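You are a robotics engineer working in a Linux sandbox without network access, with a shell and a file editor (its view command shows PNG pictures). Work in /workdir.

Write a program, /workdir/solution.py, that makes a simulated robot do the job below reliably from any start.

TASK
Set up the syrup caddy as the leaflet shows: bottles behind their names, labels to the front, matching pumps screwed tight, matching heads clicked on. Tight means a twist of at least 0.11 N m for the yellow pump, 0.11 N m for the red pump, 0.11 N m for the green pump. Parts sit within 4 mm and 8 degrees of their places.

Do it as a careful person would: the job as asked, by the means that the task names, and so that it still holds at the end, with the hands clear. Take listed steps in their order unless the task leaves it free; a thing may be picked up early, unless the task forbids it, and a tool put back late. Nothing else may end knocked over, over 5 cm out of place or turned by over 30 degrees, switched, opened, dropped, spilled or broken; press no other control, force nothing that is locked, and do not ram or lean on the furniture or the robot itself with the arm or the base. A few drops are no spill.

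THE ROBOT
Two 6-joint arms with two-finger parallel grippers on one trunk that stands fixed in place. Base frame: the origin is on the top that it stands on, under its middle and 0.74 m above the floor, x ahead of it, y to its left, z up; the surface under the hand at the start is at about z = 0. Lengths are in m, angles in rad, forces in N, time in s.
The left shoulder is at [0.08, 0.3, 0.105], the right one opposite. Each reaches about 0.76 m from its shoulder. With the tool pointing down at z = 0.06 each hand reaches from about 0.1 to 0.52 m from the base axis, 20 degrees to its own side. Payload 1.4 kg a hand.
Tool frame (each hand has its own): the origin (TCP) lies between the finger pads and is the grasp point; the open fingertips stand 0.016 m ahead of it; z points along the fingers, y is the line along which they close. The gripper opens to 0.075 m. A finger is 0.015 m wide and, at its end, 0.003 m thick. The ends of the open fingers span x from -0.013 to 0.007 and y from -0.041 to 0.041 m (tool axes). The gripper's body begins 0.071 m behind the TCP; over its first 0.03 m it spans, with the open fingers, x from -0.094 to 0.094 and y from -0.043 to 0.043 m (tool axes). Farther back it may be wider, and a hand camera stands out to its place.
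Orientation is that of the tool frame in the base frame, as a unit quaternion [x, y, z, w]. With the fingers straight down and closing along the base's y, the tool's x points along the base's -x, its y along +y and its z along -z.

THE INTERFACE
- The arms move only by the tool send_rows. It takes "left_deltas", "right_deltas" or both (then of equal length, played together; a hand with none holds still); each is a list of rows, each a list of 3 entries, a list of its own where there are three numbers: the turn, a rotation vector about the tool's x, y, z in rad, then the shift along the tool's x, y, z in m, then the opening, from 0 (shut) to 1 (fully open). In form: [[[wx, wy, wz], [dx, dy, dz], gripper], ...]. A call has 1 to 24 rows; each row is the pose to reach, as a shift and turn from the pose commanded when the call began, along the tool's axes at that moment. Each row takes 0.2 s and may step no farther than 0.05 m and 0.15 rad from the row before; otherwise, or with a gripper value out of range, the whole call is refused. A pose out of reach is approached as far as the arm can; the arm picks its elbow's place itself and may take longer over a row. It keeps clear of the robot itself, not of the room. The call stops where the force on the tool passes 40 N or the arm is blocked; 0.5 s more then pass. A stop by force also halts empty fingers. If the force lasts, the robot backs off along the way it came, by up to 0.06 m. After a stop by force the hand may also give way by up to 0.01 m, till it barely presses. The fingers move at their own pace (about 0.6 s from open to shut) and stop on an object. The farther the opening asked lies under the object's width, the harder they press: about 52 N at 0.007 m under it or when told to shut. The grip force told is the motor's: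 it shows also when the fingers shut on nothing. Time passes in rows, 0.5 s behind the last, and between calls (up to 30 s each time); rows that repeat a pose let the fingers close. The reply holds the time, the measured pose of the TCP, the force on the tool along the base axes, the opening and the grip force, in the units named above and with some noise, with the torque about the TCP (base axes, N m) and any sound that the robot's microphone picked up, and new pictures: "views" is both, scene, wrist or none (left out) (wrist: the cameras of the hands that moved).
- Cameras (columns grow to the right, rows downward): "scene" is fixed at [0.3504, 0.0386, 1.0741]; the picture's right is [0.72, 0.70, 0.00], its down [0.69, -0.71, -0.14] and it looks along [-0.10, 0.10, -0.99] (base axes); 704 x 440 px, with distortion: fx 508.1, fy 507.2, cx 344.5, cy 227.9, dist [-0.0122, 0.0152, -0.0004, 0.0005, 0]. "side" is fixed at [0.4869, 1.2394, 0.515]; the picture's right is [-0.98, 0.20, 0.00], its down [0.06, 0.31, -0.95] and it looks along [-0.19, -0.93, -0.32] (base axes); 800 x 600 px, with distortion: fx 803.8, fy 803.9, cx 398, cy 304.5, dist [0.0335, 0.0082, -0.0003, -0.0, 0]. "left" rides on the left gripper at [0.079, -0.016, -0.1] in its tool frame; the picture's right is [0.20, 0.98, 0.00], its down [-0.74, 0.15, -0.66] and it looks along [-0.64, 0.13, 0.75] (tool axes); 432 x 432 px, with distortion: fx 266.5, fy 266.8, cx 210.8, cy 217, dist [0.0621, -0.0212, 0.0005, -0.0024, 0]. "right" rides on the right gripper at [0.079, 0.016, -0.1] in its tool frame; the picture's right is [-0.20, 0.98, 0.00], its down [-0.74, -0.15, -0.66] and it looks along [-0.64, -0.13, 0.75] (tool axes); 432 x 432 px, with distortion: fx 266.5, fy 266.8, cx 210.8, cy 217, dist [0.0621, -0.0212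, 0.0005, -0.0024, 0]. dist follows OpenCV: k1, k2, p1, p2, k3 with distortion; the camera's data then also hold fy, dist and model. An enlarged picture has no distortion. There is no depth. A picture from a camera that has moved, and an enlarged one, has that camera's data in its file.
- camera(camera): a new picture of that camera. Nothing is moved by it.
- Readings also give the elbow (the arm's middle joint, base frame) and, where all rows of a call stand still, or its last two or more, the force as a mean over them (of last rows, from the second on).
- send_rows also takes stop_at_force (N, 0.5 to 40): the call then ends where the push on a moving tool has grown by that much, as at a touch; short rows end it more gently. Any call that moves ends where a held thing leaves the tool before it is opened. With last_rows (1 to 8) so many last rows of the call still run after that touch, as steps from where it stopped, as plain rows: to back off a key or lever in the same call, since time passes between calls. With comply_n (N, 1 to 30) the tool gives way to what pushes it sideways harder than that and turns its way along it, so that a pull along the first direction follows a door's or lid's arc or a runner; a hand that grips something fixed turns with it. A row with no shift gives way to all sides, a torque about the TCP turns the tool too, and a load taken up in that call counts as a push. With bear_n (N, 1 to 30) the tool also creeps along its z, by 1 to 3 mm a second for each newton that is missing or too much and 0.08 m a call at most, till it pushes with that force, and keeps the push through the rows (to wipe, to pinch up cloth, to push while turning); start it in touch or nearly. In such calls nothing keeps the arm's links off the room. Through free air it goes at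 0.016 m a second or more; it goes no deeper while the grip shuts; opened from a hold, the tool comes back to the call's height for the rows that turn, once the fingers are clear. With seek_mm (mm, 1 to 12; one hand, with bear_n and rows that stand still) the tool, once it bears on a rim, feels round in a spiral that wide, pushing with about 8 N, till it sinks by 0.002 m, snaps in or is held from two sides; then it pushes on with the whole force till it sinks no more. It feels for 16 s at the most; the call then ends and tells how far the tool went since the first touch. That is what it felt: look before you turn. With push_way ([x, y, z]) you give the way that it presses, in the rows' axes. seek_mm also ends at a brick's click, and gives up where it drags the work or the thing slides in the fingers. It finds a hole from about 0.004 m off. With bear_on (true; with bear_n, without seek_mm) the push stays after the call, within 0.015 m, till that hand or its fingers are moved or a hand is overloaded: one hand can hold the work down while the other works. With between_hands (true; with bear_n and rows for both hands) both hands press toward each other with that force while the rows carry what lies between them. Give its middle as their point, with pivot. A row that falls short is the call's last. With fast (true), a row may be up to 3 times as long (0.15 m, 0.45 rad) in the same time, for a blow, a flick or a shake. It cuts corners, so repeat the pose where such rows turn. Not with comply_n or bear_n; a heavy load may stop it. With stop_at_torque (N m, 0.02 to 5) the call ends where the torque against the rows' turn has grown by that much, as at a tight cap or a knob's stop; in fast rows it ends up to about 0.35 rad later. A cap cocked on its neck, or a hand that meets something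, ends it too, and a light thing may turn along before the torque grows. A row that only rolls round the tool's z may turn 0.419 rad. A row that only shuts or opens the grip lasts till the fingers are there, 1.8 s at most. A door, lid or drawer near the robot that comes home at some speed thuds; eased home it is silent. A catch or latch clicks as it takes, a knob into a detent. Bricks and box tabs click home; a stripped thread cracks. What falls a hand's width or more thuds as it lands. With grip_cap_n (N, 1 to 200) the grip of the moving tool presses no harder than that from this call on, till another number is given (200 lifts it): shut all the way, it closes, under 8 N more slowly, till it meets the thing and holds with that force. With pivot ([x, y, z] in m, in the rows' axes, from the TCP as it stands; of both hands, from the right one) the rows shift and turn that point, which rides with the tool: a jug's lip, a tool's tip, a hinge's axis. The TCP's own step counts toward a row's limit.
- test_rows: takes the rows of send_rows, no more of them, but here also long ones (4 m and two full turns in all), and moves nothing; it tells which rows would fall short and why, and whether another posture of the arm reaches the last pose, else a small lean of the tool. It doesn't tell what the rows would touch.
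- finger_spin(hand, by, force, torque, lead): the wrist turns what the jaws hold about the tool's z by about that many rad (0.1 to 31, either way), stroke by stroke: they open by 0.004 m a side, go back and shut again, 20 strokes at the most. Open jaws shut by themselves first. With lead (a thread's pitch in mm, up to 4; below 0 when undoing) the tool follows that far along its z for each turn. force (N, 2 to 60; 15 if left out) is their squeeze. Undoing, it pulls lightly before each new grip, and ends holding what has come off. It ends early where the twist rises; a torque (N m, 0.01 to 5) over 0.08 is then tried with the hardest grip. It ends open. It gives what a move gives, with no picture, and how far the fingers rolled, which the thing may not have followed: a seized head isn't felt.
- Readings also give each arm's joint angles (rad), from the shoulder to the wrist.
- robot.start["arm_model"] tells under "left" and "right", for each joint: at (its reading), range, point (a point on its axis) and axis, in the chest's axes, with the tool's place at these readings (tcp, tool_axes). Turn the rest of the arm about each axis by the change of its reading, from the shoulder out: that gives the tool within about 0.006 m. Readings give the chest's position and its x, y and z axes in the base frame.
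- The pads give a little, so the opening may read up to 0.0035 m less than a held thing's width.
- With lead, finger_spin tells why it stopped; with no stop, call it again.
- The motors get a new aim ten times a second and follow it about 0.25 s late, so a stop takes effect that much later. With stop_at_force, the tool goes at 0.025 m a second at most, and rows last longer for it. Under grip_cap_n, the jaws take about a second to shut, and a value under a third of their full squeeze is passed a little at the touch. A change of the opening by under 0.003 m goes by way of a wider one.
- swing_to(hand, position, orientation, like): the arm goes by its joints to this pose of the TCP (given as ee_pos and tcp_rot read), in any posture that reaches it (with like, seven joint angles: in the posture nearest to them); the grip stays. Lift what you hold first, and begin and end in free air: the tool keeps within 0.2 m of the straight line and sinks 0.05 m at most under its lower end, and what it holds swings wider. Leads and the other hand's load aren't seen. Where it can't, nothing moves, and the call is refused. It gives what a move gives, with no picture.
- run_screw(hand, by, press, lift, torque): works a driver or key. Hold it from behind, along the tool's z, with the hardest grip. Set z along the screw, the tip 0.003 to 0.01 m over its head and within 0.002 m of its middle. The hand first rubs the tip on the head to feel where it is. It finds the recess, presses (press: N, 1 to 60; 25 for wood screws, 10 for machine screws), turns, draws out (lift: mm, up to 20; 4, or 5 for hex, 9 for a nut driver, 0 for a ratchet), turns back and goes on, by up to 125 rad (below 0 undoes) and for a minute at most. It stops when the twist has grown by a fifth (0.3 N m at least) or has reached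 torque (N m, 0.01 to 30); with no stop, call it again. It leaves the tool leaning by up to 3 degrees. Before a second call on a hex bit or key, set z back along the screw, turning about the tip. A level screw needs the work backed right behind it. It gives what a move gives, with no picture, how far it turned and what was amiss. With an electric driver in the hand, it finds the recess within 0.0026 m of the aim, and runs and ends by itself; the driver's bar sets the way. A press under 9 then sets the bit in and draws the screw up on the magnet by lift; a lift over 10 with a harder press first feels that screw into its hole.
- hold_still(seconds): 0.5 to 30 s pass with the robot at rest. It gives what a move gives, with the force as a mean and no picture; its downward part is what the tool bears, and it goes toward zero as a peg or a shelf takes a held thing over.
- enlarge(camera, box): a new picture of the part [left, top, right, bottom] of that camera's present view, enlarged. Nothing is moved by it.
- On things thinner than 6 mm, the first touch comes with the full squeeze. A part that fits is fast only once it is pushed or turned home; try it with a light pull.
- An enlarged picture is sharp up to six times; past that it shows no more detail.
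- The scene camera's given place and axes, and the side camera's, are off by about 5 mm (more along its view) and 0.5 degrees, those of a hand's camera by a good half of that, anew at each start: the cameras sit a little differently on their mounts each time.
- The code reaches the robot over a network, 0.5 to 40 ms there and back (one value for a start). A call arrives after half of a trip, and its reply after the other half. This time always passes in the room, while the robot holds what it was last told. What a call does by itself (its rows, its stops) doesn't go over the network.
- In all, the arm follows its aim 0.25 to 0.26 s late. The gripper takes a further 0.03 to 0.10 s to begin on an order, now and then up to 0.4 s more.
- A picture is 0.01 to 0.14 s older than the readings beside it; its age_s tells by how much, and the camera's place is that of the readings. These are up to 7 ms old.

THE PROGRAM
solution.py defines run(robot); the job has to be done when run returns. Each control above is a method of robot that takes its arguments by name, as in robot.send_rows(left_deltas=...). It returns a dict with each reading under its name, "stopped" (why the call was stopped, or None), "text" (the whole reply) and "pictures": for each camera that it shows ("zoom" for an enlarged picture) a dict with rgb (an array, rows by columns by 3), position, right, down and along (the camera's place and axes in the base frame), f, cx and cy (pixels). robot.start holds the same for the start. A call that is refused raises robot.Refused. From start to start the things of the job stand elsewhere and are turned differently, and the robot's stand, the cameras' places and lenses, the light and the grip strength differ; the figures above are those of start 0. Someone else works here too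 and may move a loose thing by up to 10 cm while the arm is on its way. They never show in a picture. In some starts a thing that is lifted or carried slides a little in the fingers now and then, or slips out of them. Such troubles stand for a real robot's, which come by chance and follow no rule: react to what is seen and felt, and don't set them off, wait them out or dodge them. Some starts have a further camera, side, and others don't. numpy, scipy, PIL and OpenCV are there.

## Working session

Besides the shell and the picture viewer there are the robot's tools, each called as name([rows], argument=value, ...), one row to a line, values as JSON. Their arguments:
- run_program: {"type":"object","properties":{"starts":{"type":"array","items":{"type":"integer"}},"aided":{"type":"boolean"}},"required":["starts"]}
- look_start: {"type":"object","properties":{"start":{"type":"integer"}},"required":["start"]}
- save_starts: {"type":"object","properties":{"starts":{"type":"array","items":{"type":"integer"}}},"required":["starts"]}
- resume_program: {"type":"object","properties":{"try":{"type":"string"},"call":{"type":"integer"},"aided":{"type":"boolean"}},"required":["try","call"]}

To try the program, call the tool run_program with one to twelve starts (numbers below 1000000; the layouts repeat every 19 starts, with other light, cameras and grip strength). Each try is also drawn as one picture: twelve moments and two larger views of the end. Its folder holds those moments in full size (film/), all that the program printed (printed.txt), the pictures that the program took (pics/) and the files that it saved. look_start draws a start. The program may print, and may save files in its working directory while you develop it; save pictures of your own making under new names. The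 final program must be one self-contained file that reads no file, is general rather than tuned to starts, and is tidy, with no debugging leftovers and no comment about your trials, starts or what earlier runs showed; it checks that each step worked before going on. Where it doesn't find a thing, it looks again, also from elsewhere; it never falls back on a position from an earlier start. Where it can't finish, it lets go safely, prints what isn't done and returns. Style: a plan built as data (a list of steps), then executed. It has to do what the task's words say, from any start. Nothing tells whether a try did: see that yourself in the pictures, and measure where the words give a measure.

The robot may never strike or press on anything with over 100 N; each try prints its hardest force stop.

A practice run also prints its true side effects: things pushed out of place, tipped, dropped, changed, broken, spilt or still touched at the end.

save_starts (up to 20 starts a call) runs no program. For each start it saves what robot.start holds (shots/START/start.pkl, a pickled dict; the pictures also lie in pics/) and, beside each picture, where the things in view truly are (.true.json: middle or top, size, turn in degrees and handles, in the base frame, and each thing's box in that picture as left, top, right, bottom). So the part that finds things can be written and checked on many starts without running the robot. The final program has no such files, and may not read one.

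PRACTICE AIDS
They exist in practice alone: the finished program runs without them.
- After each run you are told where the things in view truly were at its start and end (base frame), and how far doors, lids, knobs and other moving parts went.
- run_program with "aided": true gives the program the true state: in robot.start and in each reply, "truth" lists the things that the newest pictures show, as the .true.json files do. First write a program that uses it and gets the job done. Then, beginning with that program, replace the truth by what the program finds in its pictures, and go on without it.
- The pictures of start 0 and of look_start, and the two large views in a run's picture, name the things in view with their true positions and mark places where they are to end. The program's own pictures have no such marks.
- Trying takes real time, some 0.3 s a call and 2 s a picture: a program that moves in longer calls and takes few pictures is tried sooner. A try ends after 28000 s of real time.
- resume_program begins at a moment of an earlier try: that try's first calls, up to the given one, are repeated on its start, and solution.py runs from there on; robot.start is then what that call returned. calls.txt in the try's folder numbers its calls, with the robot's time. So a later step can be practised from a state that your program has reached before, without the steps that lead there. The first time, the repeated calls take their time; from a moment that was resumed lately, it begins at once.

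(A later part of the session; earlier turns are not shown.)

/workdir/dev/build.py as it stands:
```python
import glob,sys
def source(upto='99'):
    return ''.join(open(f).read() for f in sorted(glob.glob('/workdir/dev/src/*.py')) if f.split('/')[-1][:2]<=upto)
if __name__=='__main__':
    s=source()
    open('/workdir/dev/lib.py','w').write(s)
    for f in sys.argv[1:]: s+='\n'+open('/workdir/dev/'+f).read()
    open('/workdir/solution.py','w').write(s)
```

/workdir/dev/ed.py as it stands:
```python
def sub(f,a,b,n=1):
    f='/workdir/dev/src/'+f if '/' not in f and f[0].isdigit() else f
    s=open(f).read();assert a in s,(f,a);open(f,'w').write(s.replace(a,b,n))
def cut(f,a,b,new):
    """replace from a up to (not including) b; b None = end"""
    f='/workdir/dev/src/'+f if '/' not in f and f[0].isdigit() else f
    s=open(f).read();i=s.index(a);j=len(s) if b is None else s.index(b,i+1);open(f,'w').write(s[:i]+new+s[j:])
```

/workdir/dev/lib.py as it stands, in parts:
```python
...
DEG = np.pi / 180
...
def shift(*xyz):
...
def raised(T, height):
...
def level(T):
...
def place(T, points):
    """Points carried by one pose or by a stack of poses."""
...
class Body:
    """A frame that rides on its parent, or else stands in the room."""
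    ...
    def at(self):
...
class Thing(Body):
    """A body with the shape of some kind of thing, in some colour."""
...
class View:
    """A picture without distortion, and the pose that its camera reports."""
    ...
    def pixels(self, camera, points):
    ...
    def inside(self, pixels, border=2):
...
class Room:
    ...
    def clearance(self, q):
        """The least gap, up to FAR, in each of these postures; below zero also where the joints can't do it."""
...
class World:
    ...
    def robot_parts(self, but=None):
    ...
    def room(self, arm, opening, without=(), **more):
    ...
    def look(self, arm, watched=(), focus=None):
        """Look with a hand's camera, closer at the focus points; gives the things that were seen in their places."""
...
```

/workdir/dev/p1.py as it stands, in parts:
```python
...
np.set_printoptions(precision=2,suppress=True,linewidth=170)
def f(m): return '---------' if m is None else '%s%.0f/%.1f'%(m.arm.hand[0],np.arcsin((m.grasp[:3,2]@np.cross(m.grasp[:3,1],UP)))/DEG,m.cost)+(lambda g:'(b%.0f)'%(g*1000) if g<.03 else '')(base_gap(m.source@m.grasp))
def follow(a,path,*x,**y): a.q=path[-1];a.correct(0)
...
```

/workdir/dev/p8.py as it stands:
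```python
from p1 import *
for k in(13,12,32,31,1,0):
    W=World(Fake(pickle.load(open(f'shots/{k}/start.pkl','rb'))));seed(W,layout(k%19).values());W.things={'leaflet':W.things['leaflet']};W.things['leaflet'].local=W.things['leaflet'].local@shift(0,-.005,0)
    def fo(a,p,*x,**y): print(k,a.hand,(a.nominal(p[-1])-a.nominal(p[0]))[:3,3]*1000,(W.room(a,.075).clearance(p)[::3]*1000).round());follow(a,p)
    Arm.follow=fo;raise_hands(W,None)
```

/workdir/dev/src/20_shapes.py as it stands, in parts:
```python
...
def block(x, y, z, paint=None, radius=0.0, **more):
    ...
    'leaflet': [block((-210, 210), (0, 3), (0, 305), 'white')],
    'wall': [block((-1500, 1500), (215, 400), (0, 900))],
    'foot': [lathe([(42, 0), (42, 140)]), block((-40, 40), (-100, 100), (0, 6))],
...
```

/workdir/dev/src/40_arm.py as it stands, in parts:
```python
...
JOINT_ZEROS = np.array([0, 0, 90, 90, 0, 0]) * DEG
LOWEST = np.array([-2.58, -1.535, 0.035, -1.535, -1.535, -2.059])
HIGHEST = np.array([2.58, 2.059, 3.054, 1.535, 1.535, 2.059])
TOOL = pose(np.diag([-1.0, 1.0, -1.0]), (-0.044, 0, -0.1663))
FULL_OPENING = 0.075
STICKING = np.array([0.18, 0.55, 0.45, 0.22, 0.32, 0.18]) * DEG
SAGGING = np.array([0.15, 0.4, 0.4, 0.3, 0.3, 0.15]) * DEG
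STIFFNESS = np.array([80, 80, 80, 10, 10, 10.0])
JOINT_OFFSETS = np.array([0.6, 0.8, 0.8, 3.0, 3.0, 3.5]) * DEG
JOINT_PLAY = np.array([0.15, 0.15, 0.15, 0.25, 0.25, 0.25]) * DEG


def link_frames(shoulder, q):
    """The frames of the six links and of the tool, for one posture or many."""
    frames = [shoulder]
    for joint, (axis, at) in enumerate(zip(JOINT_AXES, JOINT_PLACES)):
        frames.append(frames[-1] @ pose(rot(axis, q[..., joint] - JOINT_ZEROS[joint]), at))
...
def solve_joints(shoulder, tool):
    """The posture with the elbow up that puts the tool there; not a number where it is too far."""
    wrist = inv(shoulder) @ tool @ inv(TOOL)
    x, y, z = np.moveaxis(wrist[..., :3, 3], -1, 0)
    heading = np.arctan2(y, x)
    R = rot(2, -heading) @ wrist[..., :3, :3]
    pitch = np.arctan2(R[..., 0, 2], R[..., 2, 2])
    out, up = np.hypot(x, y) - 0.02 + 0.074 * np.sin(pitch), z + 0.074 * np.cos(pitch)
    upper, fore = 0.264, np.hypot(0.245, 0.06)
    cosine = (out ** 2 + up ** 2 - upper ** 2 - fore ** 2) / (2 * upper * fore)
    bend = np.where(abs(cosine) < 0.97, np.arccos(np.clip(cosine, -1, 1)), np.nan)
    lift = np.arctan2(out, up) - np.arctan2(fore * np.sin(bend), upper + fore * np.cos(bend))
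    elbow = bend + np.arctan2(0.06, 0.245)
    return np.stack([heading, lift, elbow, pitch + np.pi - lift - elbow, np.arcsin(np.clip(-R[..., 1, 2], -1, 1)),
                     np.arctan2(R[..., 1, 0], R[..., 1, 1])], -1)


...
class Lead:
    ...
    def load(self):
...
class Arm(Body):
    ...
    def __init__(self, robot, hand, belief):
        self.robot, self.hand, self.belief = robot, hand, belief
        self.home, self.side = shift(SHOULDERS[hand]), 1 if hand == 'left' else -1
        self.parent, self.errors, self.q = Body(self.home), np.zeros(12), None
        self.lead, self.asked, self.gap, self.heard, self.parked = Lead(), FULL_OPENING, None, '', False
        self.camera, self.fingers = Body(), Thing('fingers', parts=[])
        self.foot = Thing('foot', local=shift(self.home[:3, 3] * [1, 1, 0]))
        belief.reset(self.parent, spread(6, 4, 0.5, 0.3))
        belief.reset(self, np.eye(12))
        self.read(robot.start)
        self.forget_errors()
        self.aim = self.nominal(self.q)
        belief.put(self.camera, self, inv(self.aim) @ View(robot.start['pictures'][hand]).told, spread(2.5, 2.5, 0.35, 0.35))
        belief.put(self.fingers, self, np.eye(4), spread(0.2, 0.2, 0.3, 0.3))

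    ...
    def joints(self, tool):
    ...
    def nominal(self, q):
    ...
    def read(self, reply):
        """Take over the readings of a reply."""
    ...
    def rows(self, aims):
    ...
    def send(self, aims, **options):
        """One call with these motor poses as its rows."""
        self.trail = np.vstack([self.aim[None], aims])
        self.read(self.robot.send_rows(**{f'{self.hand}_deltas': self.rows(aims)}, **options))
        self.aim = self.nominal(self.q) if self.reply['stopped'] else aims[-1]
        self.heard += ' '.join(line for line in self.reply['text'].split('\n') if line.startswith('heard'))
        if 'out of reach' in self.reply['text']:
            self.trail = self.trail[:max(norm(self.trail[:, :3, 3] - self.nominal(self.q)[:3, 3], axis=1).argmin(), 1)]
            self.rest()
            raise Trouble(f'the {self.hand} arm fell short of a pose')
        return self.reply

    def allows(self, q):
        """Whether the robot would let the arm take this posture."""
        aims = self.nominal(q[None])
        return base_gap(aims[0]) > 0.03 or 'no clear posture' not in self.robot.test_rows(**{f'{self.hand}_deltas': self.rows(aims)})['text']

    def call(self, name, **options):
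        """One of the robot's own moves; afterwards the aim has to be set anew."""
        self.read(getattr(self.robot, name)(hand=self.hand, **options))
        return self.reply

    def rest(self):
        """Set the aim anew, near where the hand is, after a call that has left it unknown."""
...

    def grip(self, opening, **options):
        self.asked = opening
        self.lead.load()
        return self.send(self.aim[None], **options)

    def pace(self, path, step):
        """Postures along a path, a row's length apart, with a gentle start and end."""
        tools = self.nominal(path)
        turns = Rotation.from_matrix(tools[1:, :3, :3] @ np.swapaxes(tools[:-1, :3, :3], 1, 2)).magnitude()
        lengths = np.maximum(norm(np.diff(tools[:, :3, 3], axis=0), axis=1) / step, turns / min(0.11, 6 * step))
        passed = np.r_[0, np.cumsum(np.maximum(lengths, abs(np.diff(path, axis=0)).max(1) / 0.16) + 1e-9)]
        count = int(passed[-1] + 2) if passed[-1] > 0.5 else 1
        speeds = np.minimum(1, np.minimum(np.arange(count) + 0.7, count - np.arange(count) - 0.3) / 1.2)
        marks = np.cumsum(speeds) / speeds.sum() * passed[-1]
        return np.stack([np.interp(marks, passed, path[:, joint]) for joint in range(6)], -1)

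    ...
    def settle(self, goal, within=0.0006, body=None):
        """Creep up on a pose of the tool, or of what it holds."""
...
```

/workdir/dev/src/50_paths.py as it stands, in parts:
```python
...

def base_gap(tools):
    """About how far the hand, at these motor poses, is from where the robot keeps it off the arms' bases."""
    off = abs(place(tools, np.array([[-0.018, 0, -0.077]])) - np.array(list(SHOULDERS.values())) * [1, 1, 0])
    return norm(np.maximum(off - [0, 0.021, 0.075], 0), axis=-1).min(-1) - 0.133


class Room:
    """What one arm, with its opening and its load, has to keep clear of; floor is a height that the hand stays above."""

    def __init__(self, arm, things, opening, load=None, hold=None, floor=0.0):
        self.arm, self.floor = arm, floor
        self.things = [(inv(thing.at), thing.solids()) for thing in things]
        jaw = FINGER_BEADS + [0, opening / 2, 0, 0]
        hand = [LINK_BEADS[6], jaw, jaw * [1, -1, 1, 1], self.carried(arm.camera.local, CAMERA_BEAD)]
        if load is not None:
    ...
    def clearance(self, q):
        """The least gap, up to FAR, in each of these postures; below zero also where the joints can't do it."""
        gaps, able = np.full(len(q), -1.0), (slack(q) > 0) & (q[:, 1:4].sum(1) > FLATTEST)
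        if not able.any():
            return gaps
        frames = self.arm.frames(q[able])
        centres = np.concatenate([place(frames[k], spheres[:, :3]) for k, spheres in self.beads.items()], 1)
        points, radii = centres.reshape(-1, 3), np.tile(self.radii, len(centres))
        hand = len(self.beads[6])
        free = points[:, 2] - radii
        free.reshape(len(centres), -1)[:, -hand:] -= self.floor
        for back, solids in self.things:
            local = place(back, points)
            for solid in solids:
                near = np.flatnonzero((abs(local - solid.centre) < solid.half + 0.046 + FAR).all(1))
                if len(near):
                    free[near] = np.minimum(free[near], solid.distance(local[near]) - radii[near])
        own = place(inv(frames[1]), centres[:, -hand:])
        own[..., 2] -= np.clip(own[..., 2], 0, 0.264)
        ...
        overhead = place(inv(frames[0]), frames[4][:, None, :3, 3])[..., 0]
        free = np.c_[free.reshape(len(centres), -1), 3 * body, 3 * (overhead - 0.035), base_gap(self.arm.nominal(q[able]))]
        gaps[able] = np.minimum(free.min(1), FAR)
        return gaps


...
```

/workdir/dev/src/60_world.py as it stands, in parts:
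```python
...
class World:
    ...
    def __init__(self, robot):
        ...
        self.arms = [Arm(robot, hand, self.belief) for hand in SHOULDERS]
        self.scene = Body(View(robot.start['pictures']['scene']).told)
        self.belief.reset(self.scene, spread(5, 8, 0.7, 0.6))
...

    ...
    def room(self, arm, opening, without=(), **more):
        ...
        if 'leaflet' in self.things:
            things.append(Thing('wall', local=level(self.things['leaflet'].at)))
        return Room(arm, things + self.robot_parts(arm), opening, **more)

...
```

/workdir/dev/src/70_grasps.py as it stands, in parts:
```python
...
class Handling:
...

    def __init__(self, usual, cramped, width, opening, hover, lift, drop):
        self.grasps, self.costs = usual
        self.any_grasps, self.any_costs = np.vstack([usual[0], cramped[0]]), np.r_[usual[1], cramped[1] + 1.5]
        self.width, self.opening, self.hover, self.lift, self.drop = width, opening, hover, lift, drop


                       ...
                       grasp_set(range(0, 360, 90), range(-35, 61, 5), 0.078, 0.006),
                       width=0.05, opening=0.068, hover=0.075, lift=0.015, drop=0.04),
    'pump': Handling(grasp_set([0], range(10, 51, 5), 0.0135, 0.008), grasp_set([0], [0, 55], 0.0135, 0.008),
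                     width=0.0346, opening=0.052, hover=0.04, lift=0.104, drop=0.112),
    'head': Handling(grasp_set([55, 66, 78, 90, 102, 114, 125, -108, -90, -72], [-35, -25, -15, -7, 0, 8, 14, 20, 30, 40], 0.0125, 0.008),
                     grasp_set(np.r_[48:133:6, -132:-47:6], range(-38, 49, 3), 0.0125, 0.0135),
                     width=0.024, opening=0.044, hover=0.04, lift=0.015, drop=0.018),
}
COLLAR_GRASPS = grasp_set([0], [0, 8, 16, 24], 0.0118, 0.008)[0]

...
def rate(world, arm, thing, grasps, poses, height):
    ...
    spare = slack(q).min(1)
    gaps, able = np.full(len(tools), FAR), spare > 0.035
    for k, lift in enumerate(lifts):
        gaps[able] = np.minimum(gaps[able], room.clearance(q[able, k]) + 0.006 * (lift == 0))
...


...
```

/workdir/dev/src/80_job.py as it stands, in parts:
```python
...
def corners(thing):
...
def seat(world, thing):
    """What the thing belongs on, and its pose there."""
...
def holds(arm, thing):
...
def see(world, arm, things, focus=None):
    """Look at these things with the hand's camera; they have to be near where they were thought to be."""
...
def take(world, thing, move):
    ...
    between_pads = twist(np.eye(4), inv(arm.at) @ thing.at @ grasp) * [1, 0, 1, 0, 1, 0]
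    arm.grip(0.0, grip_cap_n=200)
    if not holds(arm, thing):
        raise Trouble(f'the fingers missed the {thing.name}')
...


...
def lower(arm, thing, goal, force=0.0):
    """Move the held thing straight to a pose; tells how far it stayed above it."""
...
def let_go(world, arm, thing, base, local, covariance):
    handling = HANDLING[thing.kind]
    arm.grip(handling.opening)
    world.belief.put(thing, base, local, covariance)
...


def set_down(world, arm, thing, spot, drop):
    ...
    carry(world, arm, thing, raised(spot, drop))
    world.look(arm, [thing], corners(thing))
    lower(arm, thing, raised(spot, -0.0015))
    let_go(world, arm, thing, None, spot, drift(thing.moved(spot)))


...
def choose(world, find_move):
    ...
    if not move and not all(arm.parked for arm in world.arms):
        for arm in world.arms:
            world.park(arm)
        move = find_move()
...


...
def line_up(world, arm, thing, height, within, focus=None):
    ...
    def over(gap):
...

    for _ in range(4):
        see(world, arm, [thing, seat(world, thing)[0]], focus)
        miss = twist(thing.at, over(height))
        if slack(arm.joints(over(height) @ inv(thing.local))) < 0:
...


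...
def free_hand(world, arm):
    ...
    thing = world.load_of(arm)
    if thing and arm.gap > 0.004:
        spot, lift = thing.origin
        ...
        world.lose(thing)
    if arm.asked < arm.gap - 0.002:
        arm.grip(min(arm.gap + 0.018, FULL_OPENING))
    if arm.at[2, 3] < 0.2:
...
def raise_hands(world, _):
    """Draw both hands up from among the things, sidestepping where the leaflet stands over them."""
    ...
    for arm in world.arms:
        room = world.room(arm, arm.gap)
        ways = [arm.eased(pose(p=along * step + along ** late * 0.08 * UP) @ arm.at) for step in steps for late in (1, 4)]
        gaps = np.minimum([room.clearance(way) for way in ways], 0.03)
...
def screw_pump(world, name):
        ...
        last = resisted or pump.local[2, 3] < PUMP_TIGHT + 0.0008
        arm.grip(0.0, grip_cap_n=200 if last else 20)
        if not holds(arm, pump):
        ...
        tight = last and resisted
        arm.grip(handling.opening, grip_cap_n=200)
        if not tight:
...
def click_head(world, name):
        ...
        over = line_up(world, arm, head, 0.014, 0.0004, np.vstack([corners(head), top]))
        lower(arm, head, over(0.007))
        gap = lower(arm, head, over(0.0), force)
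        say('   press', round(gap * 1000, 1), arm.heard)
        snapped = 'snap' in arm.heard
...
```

View /workdir/dev/m.png

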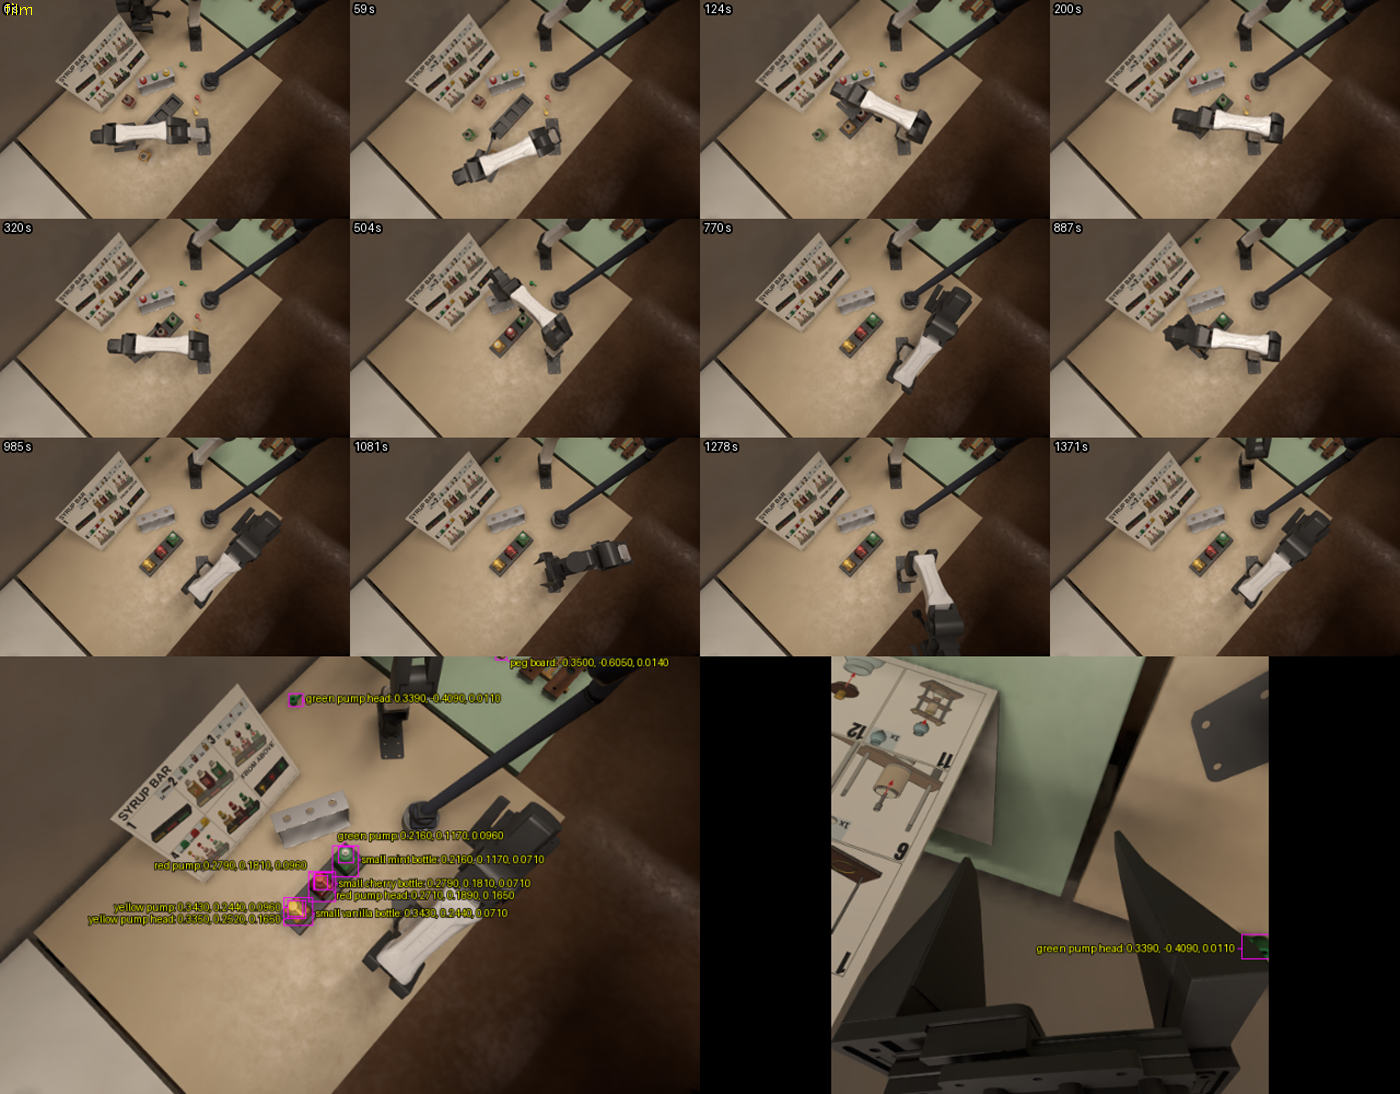

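```bash
cd /workdir/dev; cat > e.py <<'E'
from ed import *
# guard
cut('50_paths.py','def base_gap','class Room','')
sub('50_paths.py',"base_gap(self.arm.nominal(q[able]))]","self.arm.guard_gap(q[able])]")
sub('40_arm.py',"JOINT_PLAY = np.array([0.15, 0.15, 0.15, 0.25, 0.25, 0.25]) * DEG\n","""JOINT_PLAY = np.array([0.15, 0.15, 0.15, 0.25, 0.25, 0.25]) * DEG
# The robot keeps these points of a hand (its body, its camera) so far from the cores of the two arm bases and the post.
GUARDED = np.array([(-0.018, 0, -0.077), (0.079, 0, -0.1)])
CORES = np.array([(0.06, 0.3, 0), (0.06, -0.3, 0), (0, 0, 0)])[:, None]
CORE_SIZES = np.array([(0, 0.021, 0.075), (0, 0.021, 0.075), (0, 0, 0.13)])[:, None]
KEPT_OFF = np.array([(0.133, 0.09), (0.133, 0.09), (0.125, 0.095)])
""")
cut('40_arm.py','    def allows(','    def call(','''    def guard_gap(self, q):
        """About how far these postures are from those that the robot forbids, or has refused before."""
        points = place(self.nominal(q), GUARDED)[:, None]
        gaps = (norm(np.maximum(abs(points - CORES) - CORE_SIZES, 0), axis=-1) - KEPT_OFF).min((1, 2))
        return np.minimum(gaps, norm(points - place(self.refused, GUARDED), axis=-1).max(-1).min(-1, initial=1) - 0.015)

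    def allows(self, q):
        """Whether the robot would let the arm take this posture."""
        if self.guard_gap(q[None])[0] > 0.05:
            return True
        return 'no clear posture' not in self.robot.test_rows(**{f'{self.hand}_deltas': self.rows(self.nominal(q[None]))})['text']

''')
sub('40_arm.py',"""            self.trail = self.trail[:max(norm(self.trail[:, :3, 3] - self.nominal(self.q)[:3, 3], axis=1).argmin(), 1)]
            self.rest()
""","""            reached = norm(trail[:, :3, 3] - self.nominal(self.q)[:3, 3], axis=1).argmin()
            self.refused = np.vstack([self.refused, trail[reached + 1:reached + 2]])
            self.rest(trail[:max(reached, 1)])
""")
sub('40_arm.py',"        self.trail = np.vstack([self.aim[None], aims])","        trail = np.vstack([self.aim[None], aims])")
cut('40_arm.py','    def call(','    def grip(','''    def rest(self, trail):
        """Set the aim anew, where the hand is or else back along its trail, after a call that has left it unknown."""
        here = self.nominal(np.clip(self.q + self.lead.parts[:, 0], LOWEST + 0.01, HIGHEST - 0.01))
        self.lead.way = np.zeros(6)
        for aim in [here, *trail[::-1]]:
            try:
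                self.read(self.robot.swing_to(hand=self.hand, position=aim[:3, 3].tolist(),
                                              orientation=Rotation.from_matrix(aim[:3, :3]).as_quat().tolist()))
            except self.robot.Refused:
                continue
            self.aim = aim
            return

''')
sub('40_arm.py',"        self.camera, self.fingers = Body(), Thing('fingers', parts=[])\n","""        self.camera, self.fingers = Body(), Thing('fingers', parts=[])
        self.lens, self.refused = View(robot.start['pictures'][hand]), np.zeros((0, 4, 4))
""")
sub('40_arm.py',"View(robot.start['pictures'][hand]).told","self.lens.told")
# reach
sub('40_arm.py',"LOWEST = np.array([-2.58, -1.535, 0.035,","LOWEST = np.array([-2.58, -1.535, 0.42,")
sub('40_arm.py',"abs(cosine) < 0.97,","abs(cosine) < 0.995,")
sub('70_grasps.py',"spare > 0.035\n","(spare > 0.035) & (q[:, :, 2].min(1) > STRETCHED)\n")
sub('70_grasps.py',"COLLAR_GRASPS =","STRETCHED = 0.6\nCOLLAR_GRASPS =")
# grips
sub('70_grasps.py',"width, opening, hover, lift, drop):","width, opening, squeeze, hover, lift, drop):")
sub('70_grasps.py',"        self.width, self.opening, self.hover, self.lift, self.drop = width, opening, hover, lift, drop","        self.width, self.opening, self.squeeze = width, opening, squeeze\n        self.hover, self.lift, self.drop = hover, lift, drop")
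sub('70_grasps.py',"opening=0.068,","opening=0.068, squeeze=FULL_SQUEEZE,")
sub('70_grasps.py',"opening=0.052,","opening=0.052, squeeze=20,")
sub('70_grasps.py',"opening=0.044,","opening=0.044, squeeze=10,")
sub('40_arm.py',"FULL_OPENING = 0.075\n","FULL_OPENING = 0.075\nFULL_SQUEEZE = 200\n")
cut('40_arm.py','    def grip(','    def pace(','''    def grip(self, opening, squeeze=FULL_SQUEEZE):
        self.asked = opening
        self.lead.load()
        self.send(self.aim[None], grip_cap_n=squeeze)

''')
sub('80_job.py',"    arm.grip(0.0, grip_cap_n=200)\n","    arm.grip(handling.width - 0.009, handling.squeeze)\n")
sub('80_job.py',"arm.grip(0.0, grip_cap_n=200 if last else 20)","arm.grip(0.0, FULL_SQUEEZE if last else handling.squeeze)")
sub('80_job.py',"arm.grip(handling.opening, grip_cap_n=200)","arm.grip(handling.opening)")
sub('80_job.py',"        lower(arm, head, over(0.007))\n","        lower(arm, head, over(0.007))\n        arm.grip(0.0)\n")
sub('80_job.py',"    if thing and arm.gap > 0.004:","    if thing and holds(arm, thing):")
sub('80_job.py',"    if arm.asked < arm.gap - 0.002:\n        arm.grip(min(arm.gap + 0.018, FULL_OPENING))","    if thing or arm.asked < arm.gap - 0.002:\n        arm.grip(min(arm.gap + 0.018, FULL_OPENING))")
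sub('80_job.py',"    world.look(arm, [thing], corners(thing))\n    lower","    world.look(arm, [thing], corners(thing))\n    arm.settle(raised(spot, drop), 0.0012, thing)\n    lower")
# line up
sub('80_job.py',"""        see(world, arm, [thing, seat(world, thing)[0]], focus)
""","""        in_sight = arm.lens.inside(arm.lens.pixels(arm.camera.at, over(0.0)[:3, 3]), 12)
        see(world, arm, [thing, seat(world, thing)[0]] if in_sight else [thing], focus)
""")
# raise
sub('80_job.py',"        room = world.room(arm, arm.gap)\n        ways","        room = Room(arm, list(world.things.values()) + world.robot_parts(arm), arm.gap)\n        ways")
sub('p1.py',"+(lambda g:'(b%.0f)'%(g*1000) if g<.03 else '')(base_gap(m.source@m.grasp))","+(lambda g:'(b%.0f)'%(g*1000) if g<.02 else '')(m.arm.guard_gap(m.arm.joints(m.source@m.grasp)[None])[0])")
sub('p8.py',"(W.room(a,.075).clearance","(Room(a,[W.things['leaflet']],.075).clearance")
E
python3 e.py && python3 build.py log.py harness.py r2.py && cd /workdir/dev && python3 p8.py; (python3 p1.py 0 1 2 3 4 5 6 7 8 9 > /tmp/a.txt 2>&1 &) ; python3 p1.py 10 11 12 13 14 15 16 17 18; sleep 20; cat /tmp/a.txt
```

```text
13 left [ 0. -0. 80.] [50. 50. 50. 50. 50. 50. 50. 50. 50.]
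13 right [  60.   -103.92   80.  ] [-3. 14. 28. 36. 43. 50. 50. 50. 50.]
12 left [ 0. -0. 80.] [50. 50. 50. 50. 50. 50. 50. 50. 50.]
12 right [-20.    34.64  80.  ] [15. 24. 33. 42. 50. 50. 50. 50. 50.]
32 left [ 0. -0. 80.] [50. 50. 50. 50. 50. 50. 50. 50. 50.]
32 right [ 0.  0. 80.] [39. 44. 50. 50. 50. 50. 50. 50. 50.]
31 left [ 0.  0. 80.] [50. 50. 50. 50. 50. 50. 50. 50. 50.]
31 right [-20.    34.64  80.  ] [15. 24. 33. 42. 50. 50. 50. 50. 50.]
1 left [ 0. -0. 80.] [19. 26. 31. 33. 39. 45. 50. 50. 50.]
1 right [ 0.  0. 80.] [50. 50. 50. 50. 50. 50. 50. 50. 50.]
0 left [-0. -0. 80.] [50. 50. 50. 50. 50. 50. 50. 50. 50.]
0 right [-20.   -34.64  80.  ] [16. 20. 25. 29. 33. 36. 38. 41. 50.]
10  | | l0/210 l0/210 l0/210 | l40/3.2(b10) l20/2.1 l40/2.7 3s
11  | | l0/210 l0/210 l0/210 | l20/2.1(b20) l14/1.8(b14) l14/1.7(b17) 3s
12  [r l-7/3.0(b13)] | | l0/210 l0/210 l0/210 | l14/2.1 l14/1.9(b15) l40/2.5(b20) 5s
Traceback (most recent call last):
  File "/workdir/dev/p1.py", line 17, in <module>
    W=setup(k);t0=time.time();S=['']
  File "/workdir/dev/p1.py", line 13, in setup
    for a in W.arms: W.park(a)
                     ~~~~~~^^^
  File "/workdir/dev/lib.py", line 1301, in park
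    self.travel(arm, postures[np.argmin(costs)], FULL_OPENING, np.clip(arm.at[2, 3] - 0.04, 0, TALLEST))
    ~~~~~~~~~~~^^^^^^^^^^^^^^^^^^^^^^^^^^^^^^^^^^^^^^^^^^^^^^^^^^^^^^^^^^^^^^^^^^^^^^^^^^^^^^^^^^^^^^^^^
  File "/workdir/dev/lib.py", line 1288, in travel
    raise Trouble('there is no clear way for the hand')
lib.Trouble: there is no clear way for the handTraceback (most recent call last):
  File "/workdir/dev/p1.py", line 17, in <module>
    W=setup(k);t0=time.time();S=['']
  File "/workdir/dev/p1.py", line 13, in setup
    for a in W.arms: W.park(a)
                     ~~~~~~^^^
  File "/workdir/dev/lib.py", line 1301, in park
    self.travel(arm, postures[np.argmin(costs)], FULL_OPENING, np.clip(arm.at[2, 3] - 0.04, 0, TALLEST))
    ~~~~~~~~~~~^^^^^^^^^^^^^^^^^^^^^^^^^^^^^^^^^^^^^^^^^^^^^^^^^^^^^^^^^^^^^^^^^^^^^^^^^^^^^^^^^^^^^^^^^
  File "/workdir/dev/lib.py", line 1288, in travel
    raise Trouble('there is no clear way for the hand')
lib.Trouble: there is no clear way for the hand
```

```bash
cd /workdir; ls shots/13/pics shots/32/pics | tr '\n' ' '; python3 dev/mont.py dev/m.png 2 640 $(ls shots/13/pics/*side.png shots/32/pics/*side.png shots/0/pics/*side.png 2>/dev/null | head -2) shots/13/pics/*scene.png shots/13/pics/*right.png
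```

```text
shots/13/pics: 000_left.json 000_left.png 000_left.true.json 000_right.json 000_right.png 000_right.true.json 000_scene.json 000_scene.png 000_scene.true.json 000_side.json 000_side.png 000_side.true.json  shots/32/pics: 000_left.json 000_left.png 000_left.true.json 000_right.json 000_right.png 000_right.true.json 000_scene.json 000_scene.png 000_scene.true.json 000_side.json 000_side.png 000_side.true.json 
```

View /workdir/dev/m.png

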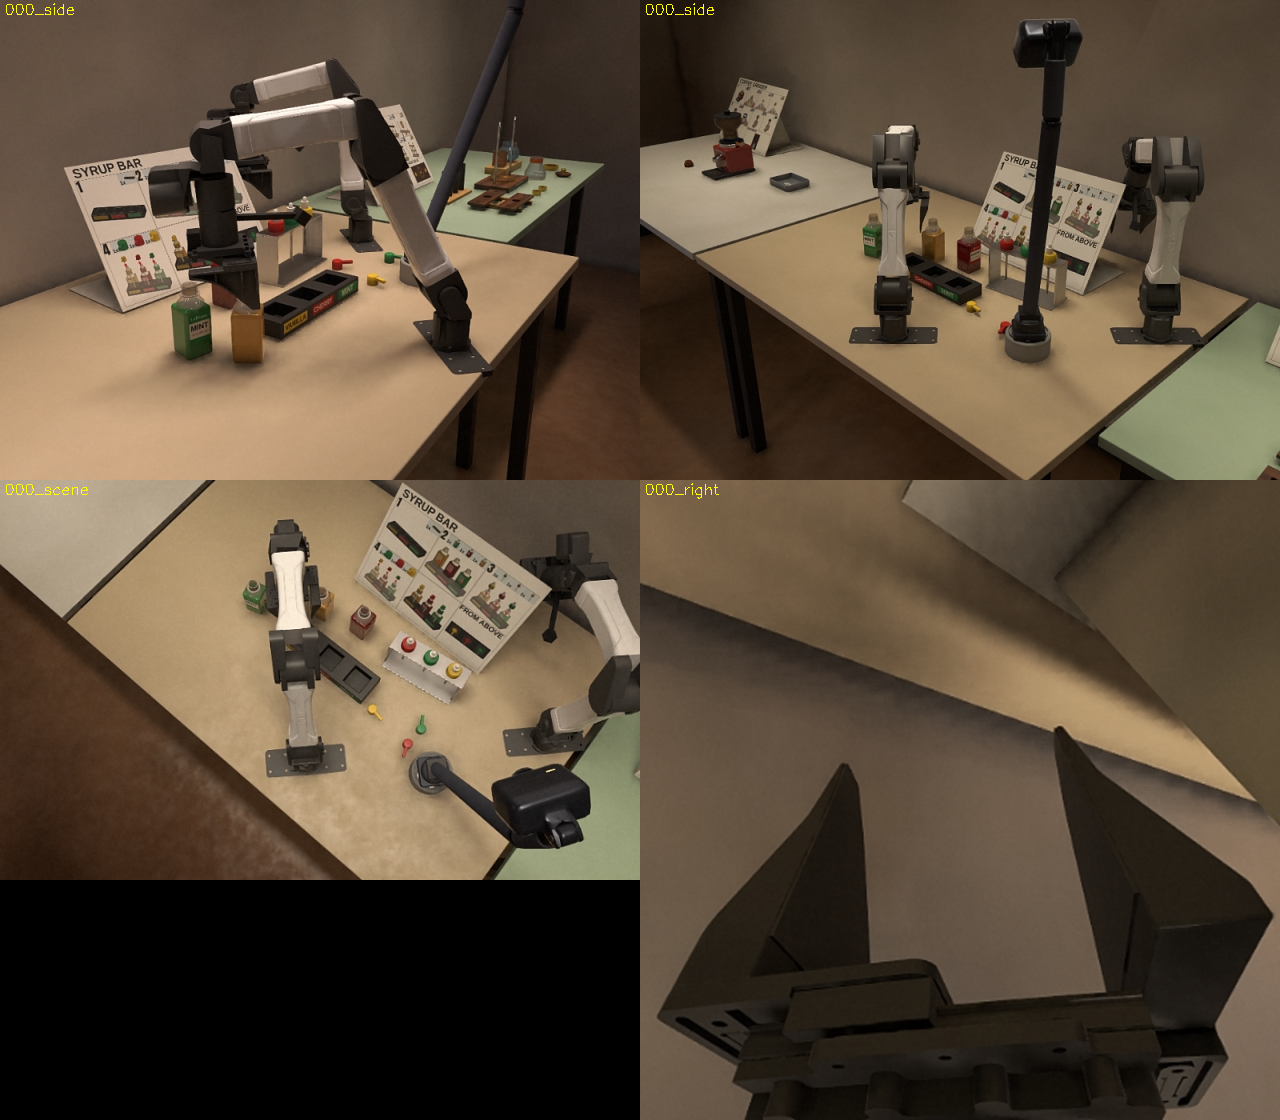

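```bash
cd /workdir/dev; cat > e.py <<'E'
from ed import *
sub('60_world.py',"""            things.append(Thing('wall', local=level(self.things['leaflet'].at)))
""","""            front = level(self.things['leaflet'].at)
            things.append(Thing('wall', local=front @ shift(0, max(place(inv(front), self.starts)[:, 1].max(), 0.1), 0)))
""")
sub('20_shapes.py',"'wall': [block((-1500, 1500), (215, 400), (0, 900))]","'wall': [block((-1500, 1500), (115, 300), (0, 900))]")
sub('60_world.py',"        self.scene = Body(","        self.starts = np.array([arm.at[:3, 3] for arm in self.arms])\n        self.scene = Body(")
sub('80_job.py',"    for arm in world.arms:\n        room = Room(","    steps = [step for step in steps if all(step @ level(leaflet.at)[:3, 1] < 0.01 for leaflet in world.things.values())]\n    for arm in world.arms:\n        room = Room(")
sub('p8.py',"    def fo(","    print((place(inv(level(W.things['leaflet'].at)),W.starts)*1e3).round(),W.room(W.arms[1],.075).clearance(W.arms[1].q[None])*1e3)\n    def fo(")
sub('p1.py',"    raise_hands(W,None)\n","    th=W.things;W.things={'leaflet':th['leaflet']};raise_hands(W,None);W.things=th\n")
E
python3 e.py && python3 build.py log.py harness.py r2.py && cd /workdir/dev && python3 p8.py | grep -v left; (python3 p1.py 0 1 2 3 4 5 6 7 8 9 > /tmp/a.txt 2>&1 &) ; python3 p1.py 13 14 15 16 17 18; sleep 25; cat /tmp/a.txt
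```

```text
[[-219. -224.  125.]
 [ 195.  203.  127.]] [-3.21]
13 right [-103.92  -60.     80.  ] [-3.  0.  7.  9. 10. 10.  8. 17. 40.]
[[-292. -307.  126.]
 [ 174.  -20.  125.]] [14.76]
12 right [-20.    34.64  80.  ] [15. 24. 33. 42. 50. 50. 50. 50. 50.]
[[-219. -224.  125.]
 [ 257.  138.  291.]] [37.95]
32 right [ 0.  0. 80.] [39. 44. 50. 50. 50. 50. 50. 50. 50.]
[[-292. -307.  127.]
 [ 174.  -20.  125.]] [14.91]
31 right [-20.    34.64  80.  ] [15. 24. 33. 42. 50. 50. 50. 50. 50.]
[[-338.   71.  132.]
 [ 147. -282.  122.]] [50.]
1 right [ 0.  0. 80.] [50. 50. 50. 50. 50. 50. 50. 50. 50.]
[[-179. -325.  123.]
 [ 326.  129.  126.]] [-7.82]
0 right [-69.28 -40.    80.  ] [16. 23. 31. 39. 48. 50. 50. 50. 50.]
13  [r r46/5.0(b7)] | | l0/210 l0/210 l0/210 | l30/3.3(b18) l14/1.9(b12) l30/2.6(b14) 4s
14  | [r l20/2.0] l10/1.6 | l8/195 l0/210 l0/210 | l20/2.8 l14/2.1 r40/3.8 4s
15  [r l0/2.8(b10)] [g r31/4.0(b13)] | [r r30/1.8] l0/1.5 | l0/210 l0/210 l0/210 | l30/2.7(b10) l14/1.7 l14/1.8 10s
16  [y l-15/3.6(b5)] [r l-17/3.8(b9)] | | l0/210 l0/210 l0/210 | l14/2.1(b18) l14/1.7(b18) l14/2.0(b15) 5s
17  [y l-7/3.2(b13)] [r l-25/3.4(b11)] | | l0/210 l0/210 l0/210 | l20/2.1 l14/1.9(b15) l14/2.2(b19) 7s
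18  | | l0/210 l0/210 l0/210 | l40/3.0 l40/2.9(b8) l30/3.0(b12) 3s
 0  [y l-7/3.2(b6)] [g l0/3.2(b13)] | | l0/210 l0/210 l0/210 | l14/1.9(b20) l40/2.7(b7) l20/2.1(b9) 8s
 1  | | r0/210 r0/210 r0/210 | r30/2.4 r14/2.0 r14/2.2 2s
 2  [r l8/3.0(b16)] | | l0/210 l0/210 l0/210 | l20/2.2 l14/1.8 r30/3.5 6s
 3  [y l-15/3.5(b11)] [g r0/2.5] | | l0/210 l0/210 l0/210 | l20/2.1 l14/2.0(b7) l14/1.5 8s
 4  | | l0/210 l0/210 l0/210 | l14/2.4(b12) l14/2.5(b6) r40/3.9 3s
 5  [y r40/3.8(b12)] | | l0/210 l0/210 l0/210 | l20/2.1 l30/2.0 l14/2.1(b13) 5s
 6  [y r46/5.1(b9)] | | l0/210 l0/210 l0/210 | l20/2.0 l14/1.8 l20/1.4 3s
 7  | | l0/210 l0/210 l0/210 | l40/3.5(b17) l40/2.3(b17) l14/2.4 2s
 8  [y l-11/3.9(b7)] [r r37/3.7(b20)] [g l-29/4.2(b12)] | | l0/210 l0/210 l0/210 | l14/1.8(b11) l20/2.0(b6) l14/1.8(b14) 7s
 9  | [y l0/1.8] l0/1.5 | l0/210 l0/210 l0/210 | l20/2.1 l14/1.8(b17) l40/2.4(b7) 3s
```

```bash
cd /workdir/dev; python3 - <<'E'
from ed import *
sub('80_job.py',"[:3, 1] < 0.01 for leaflet","[:3, 1] < 0.025 for leaflet")
E
python3 build.py log.py harness.py r2.py && python3 p8.py | grep "^13 right"
```

```text
13 right [-40.   -69.28  80.  ] [-3.  3. 10. 18. 22. 25. 25. 23. 34.]
```

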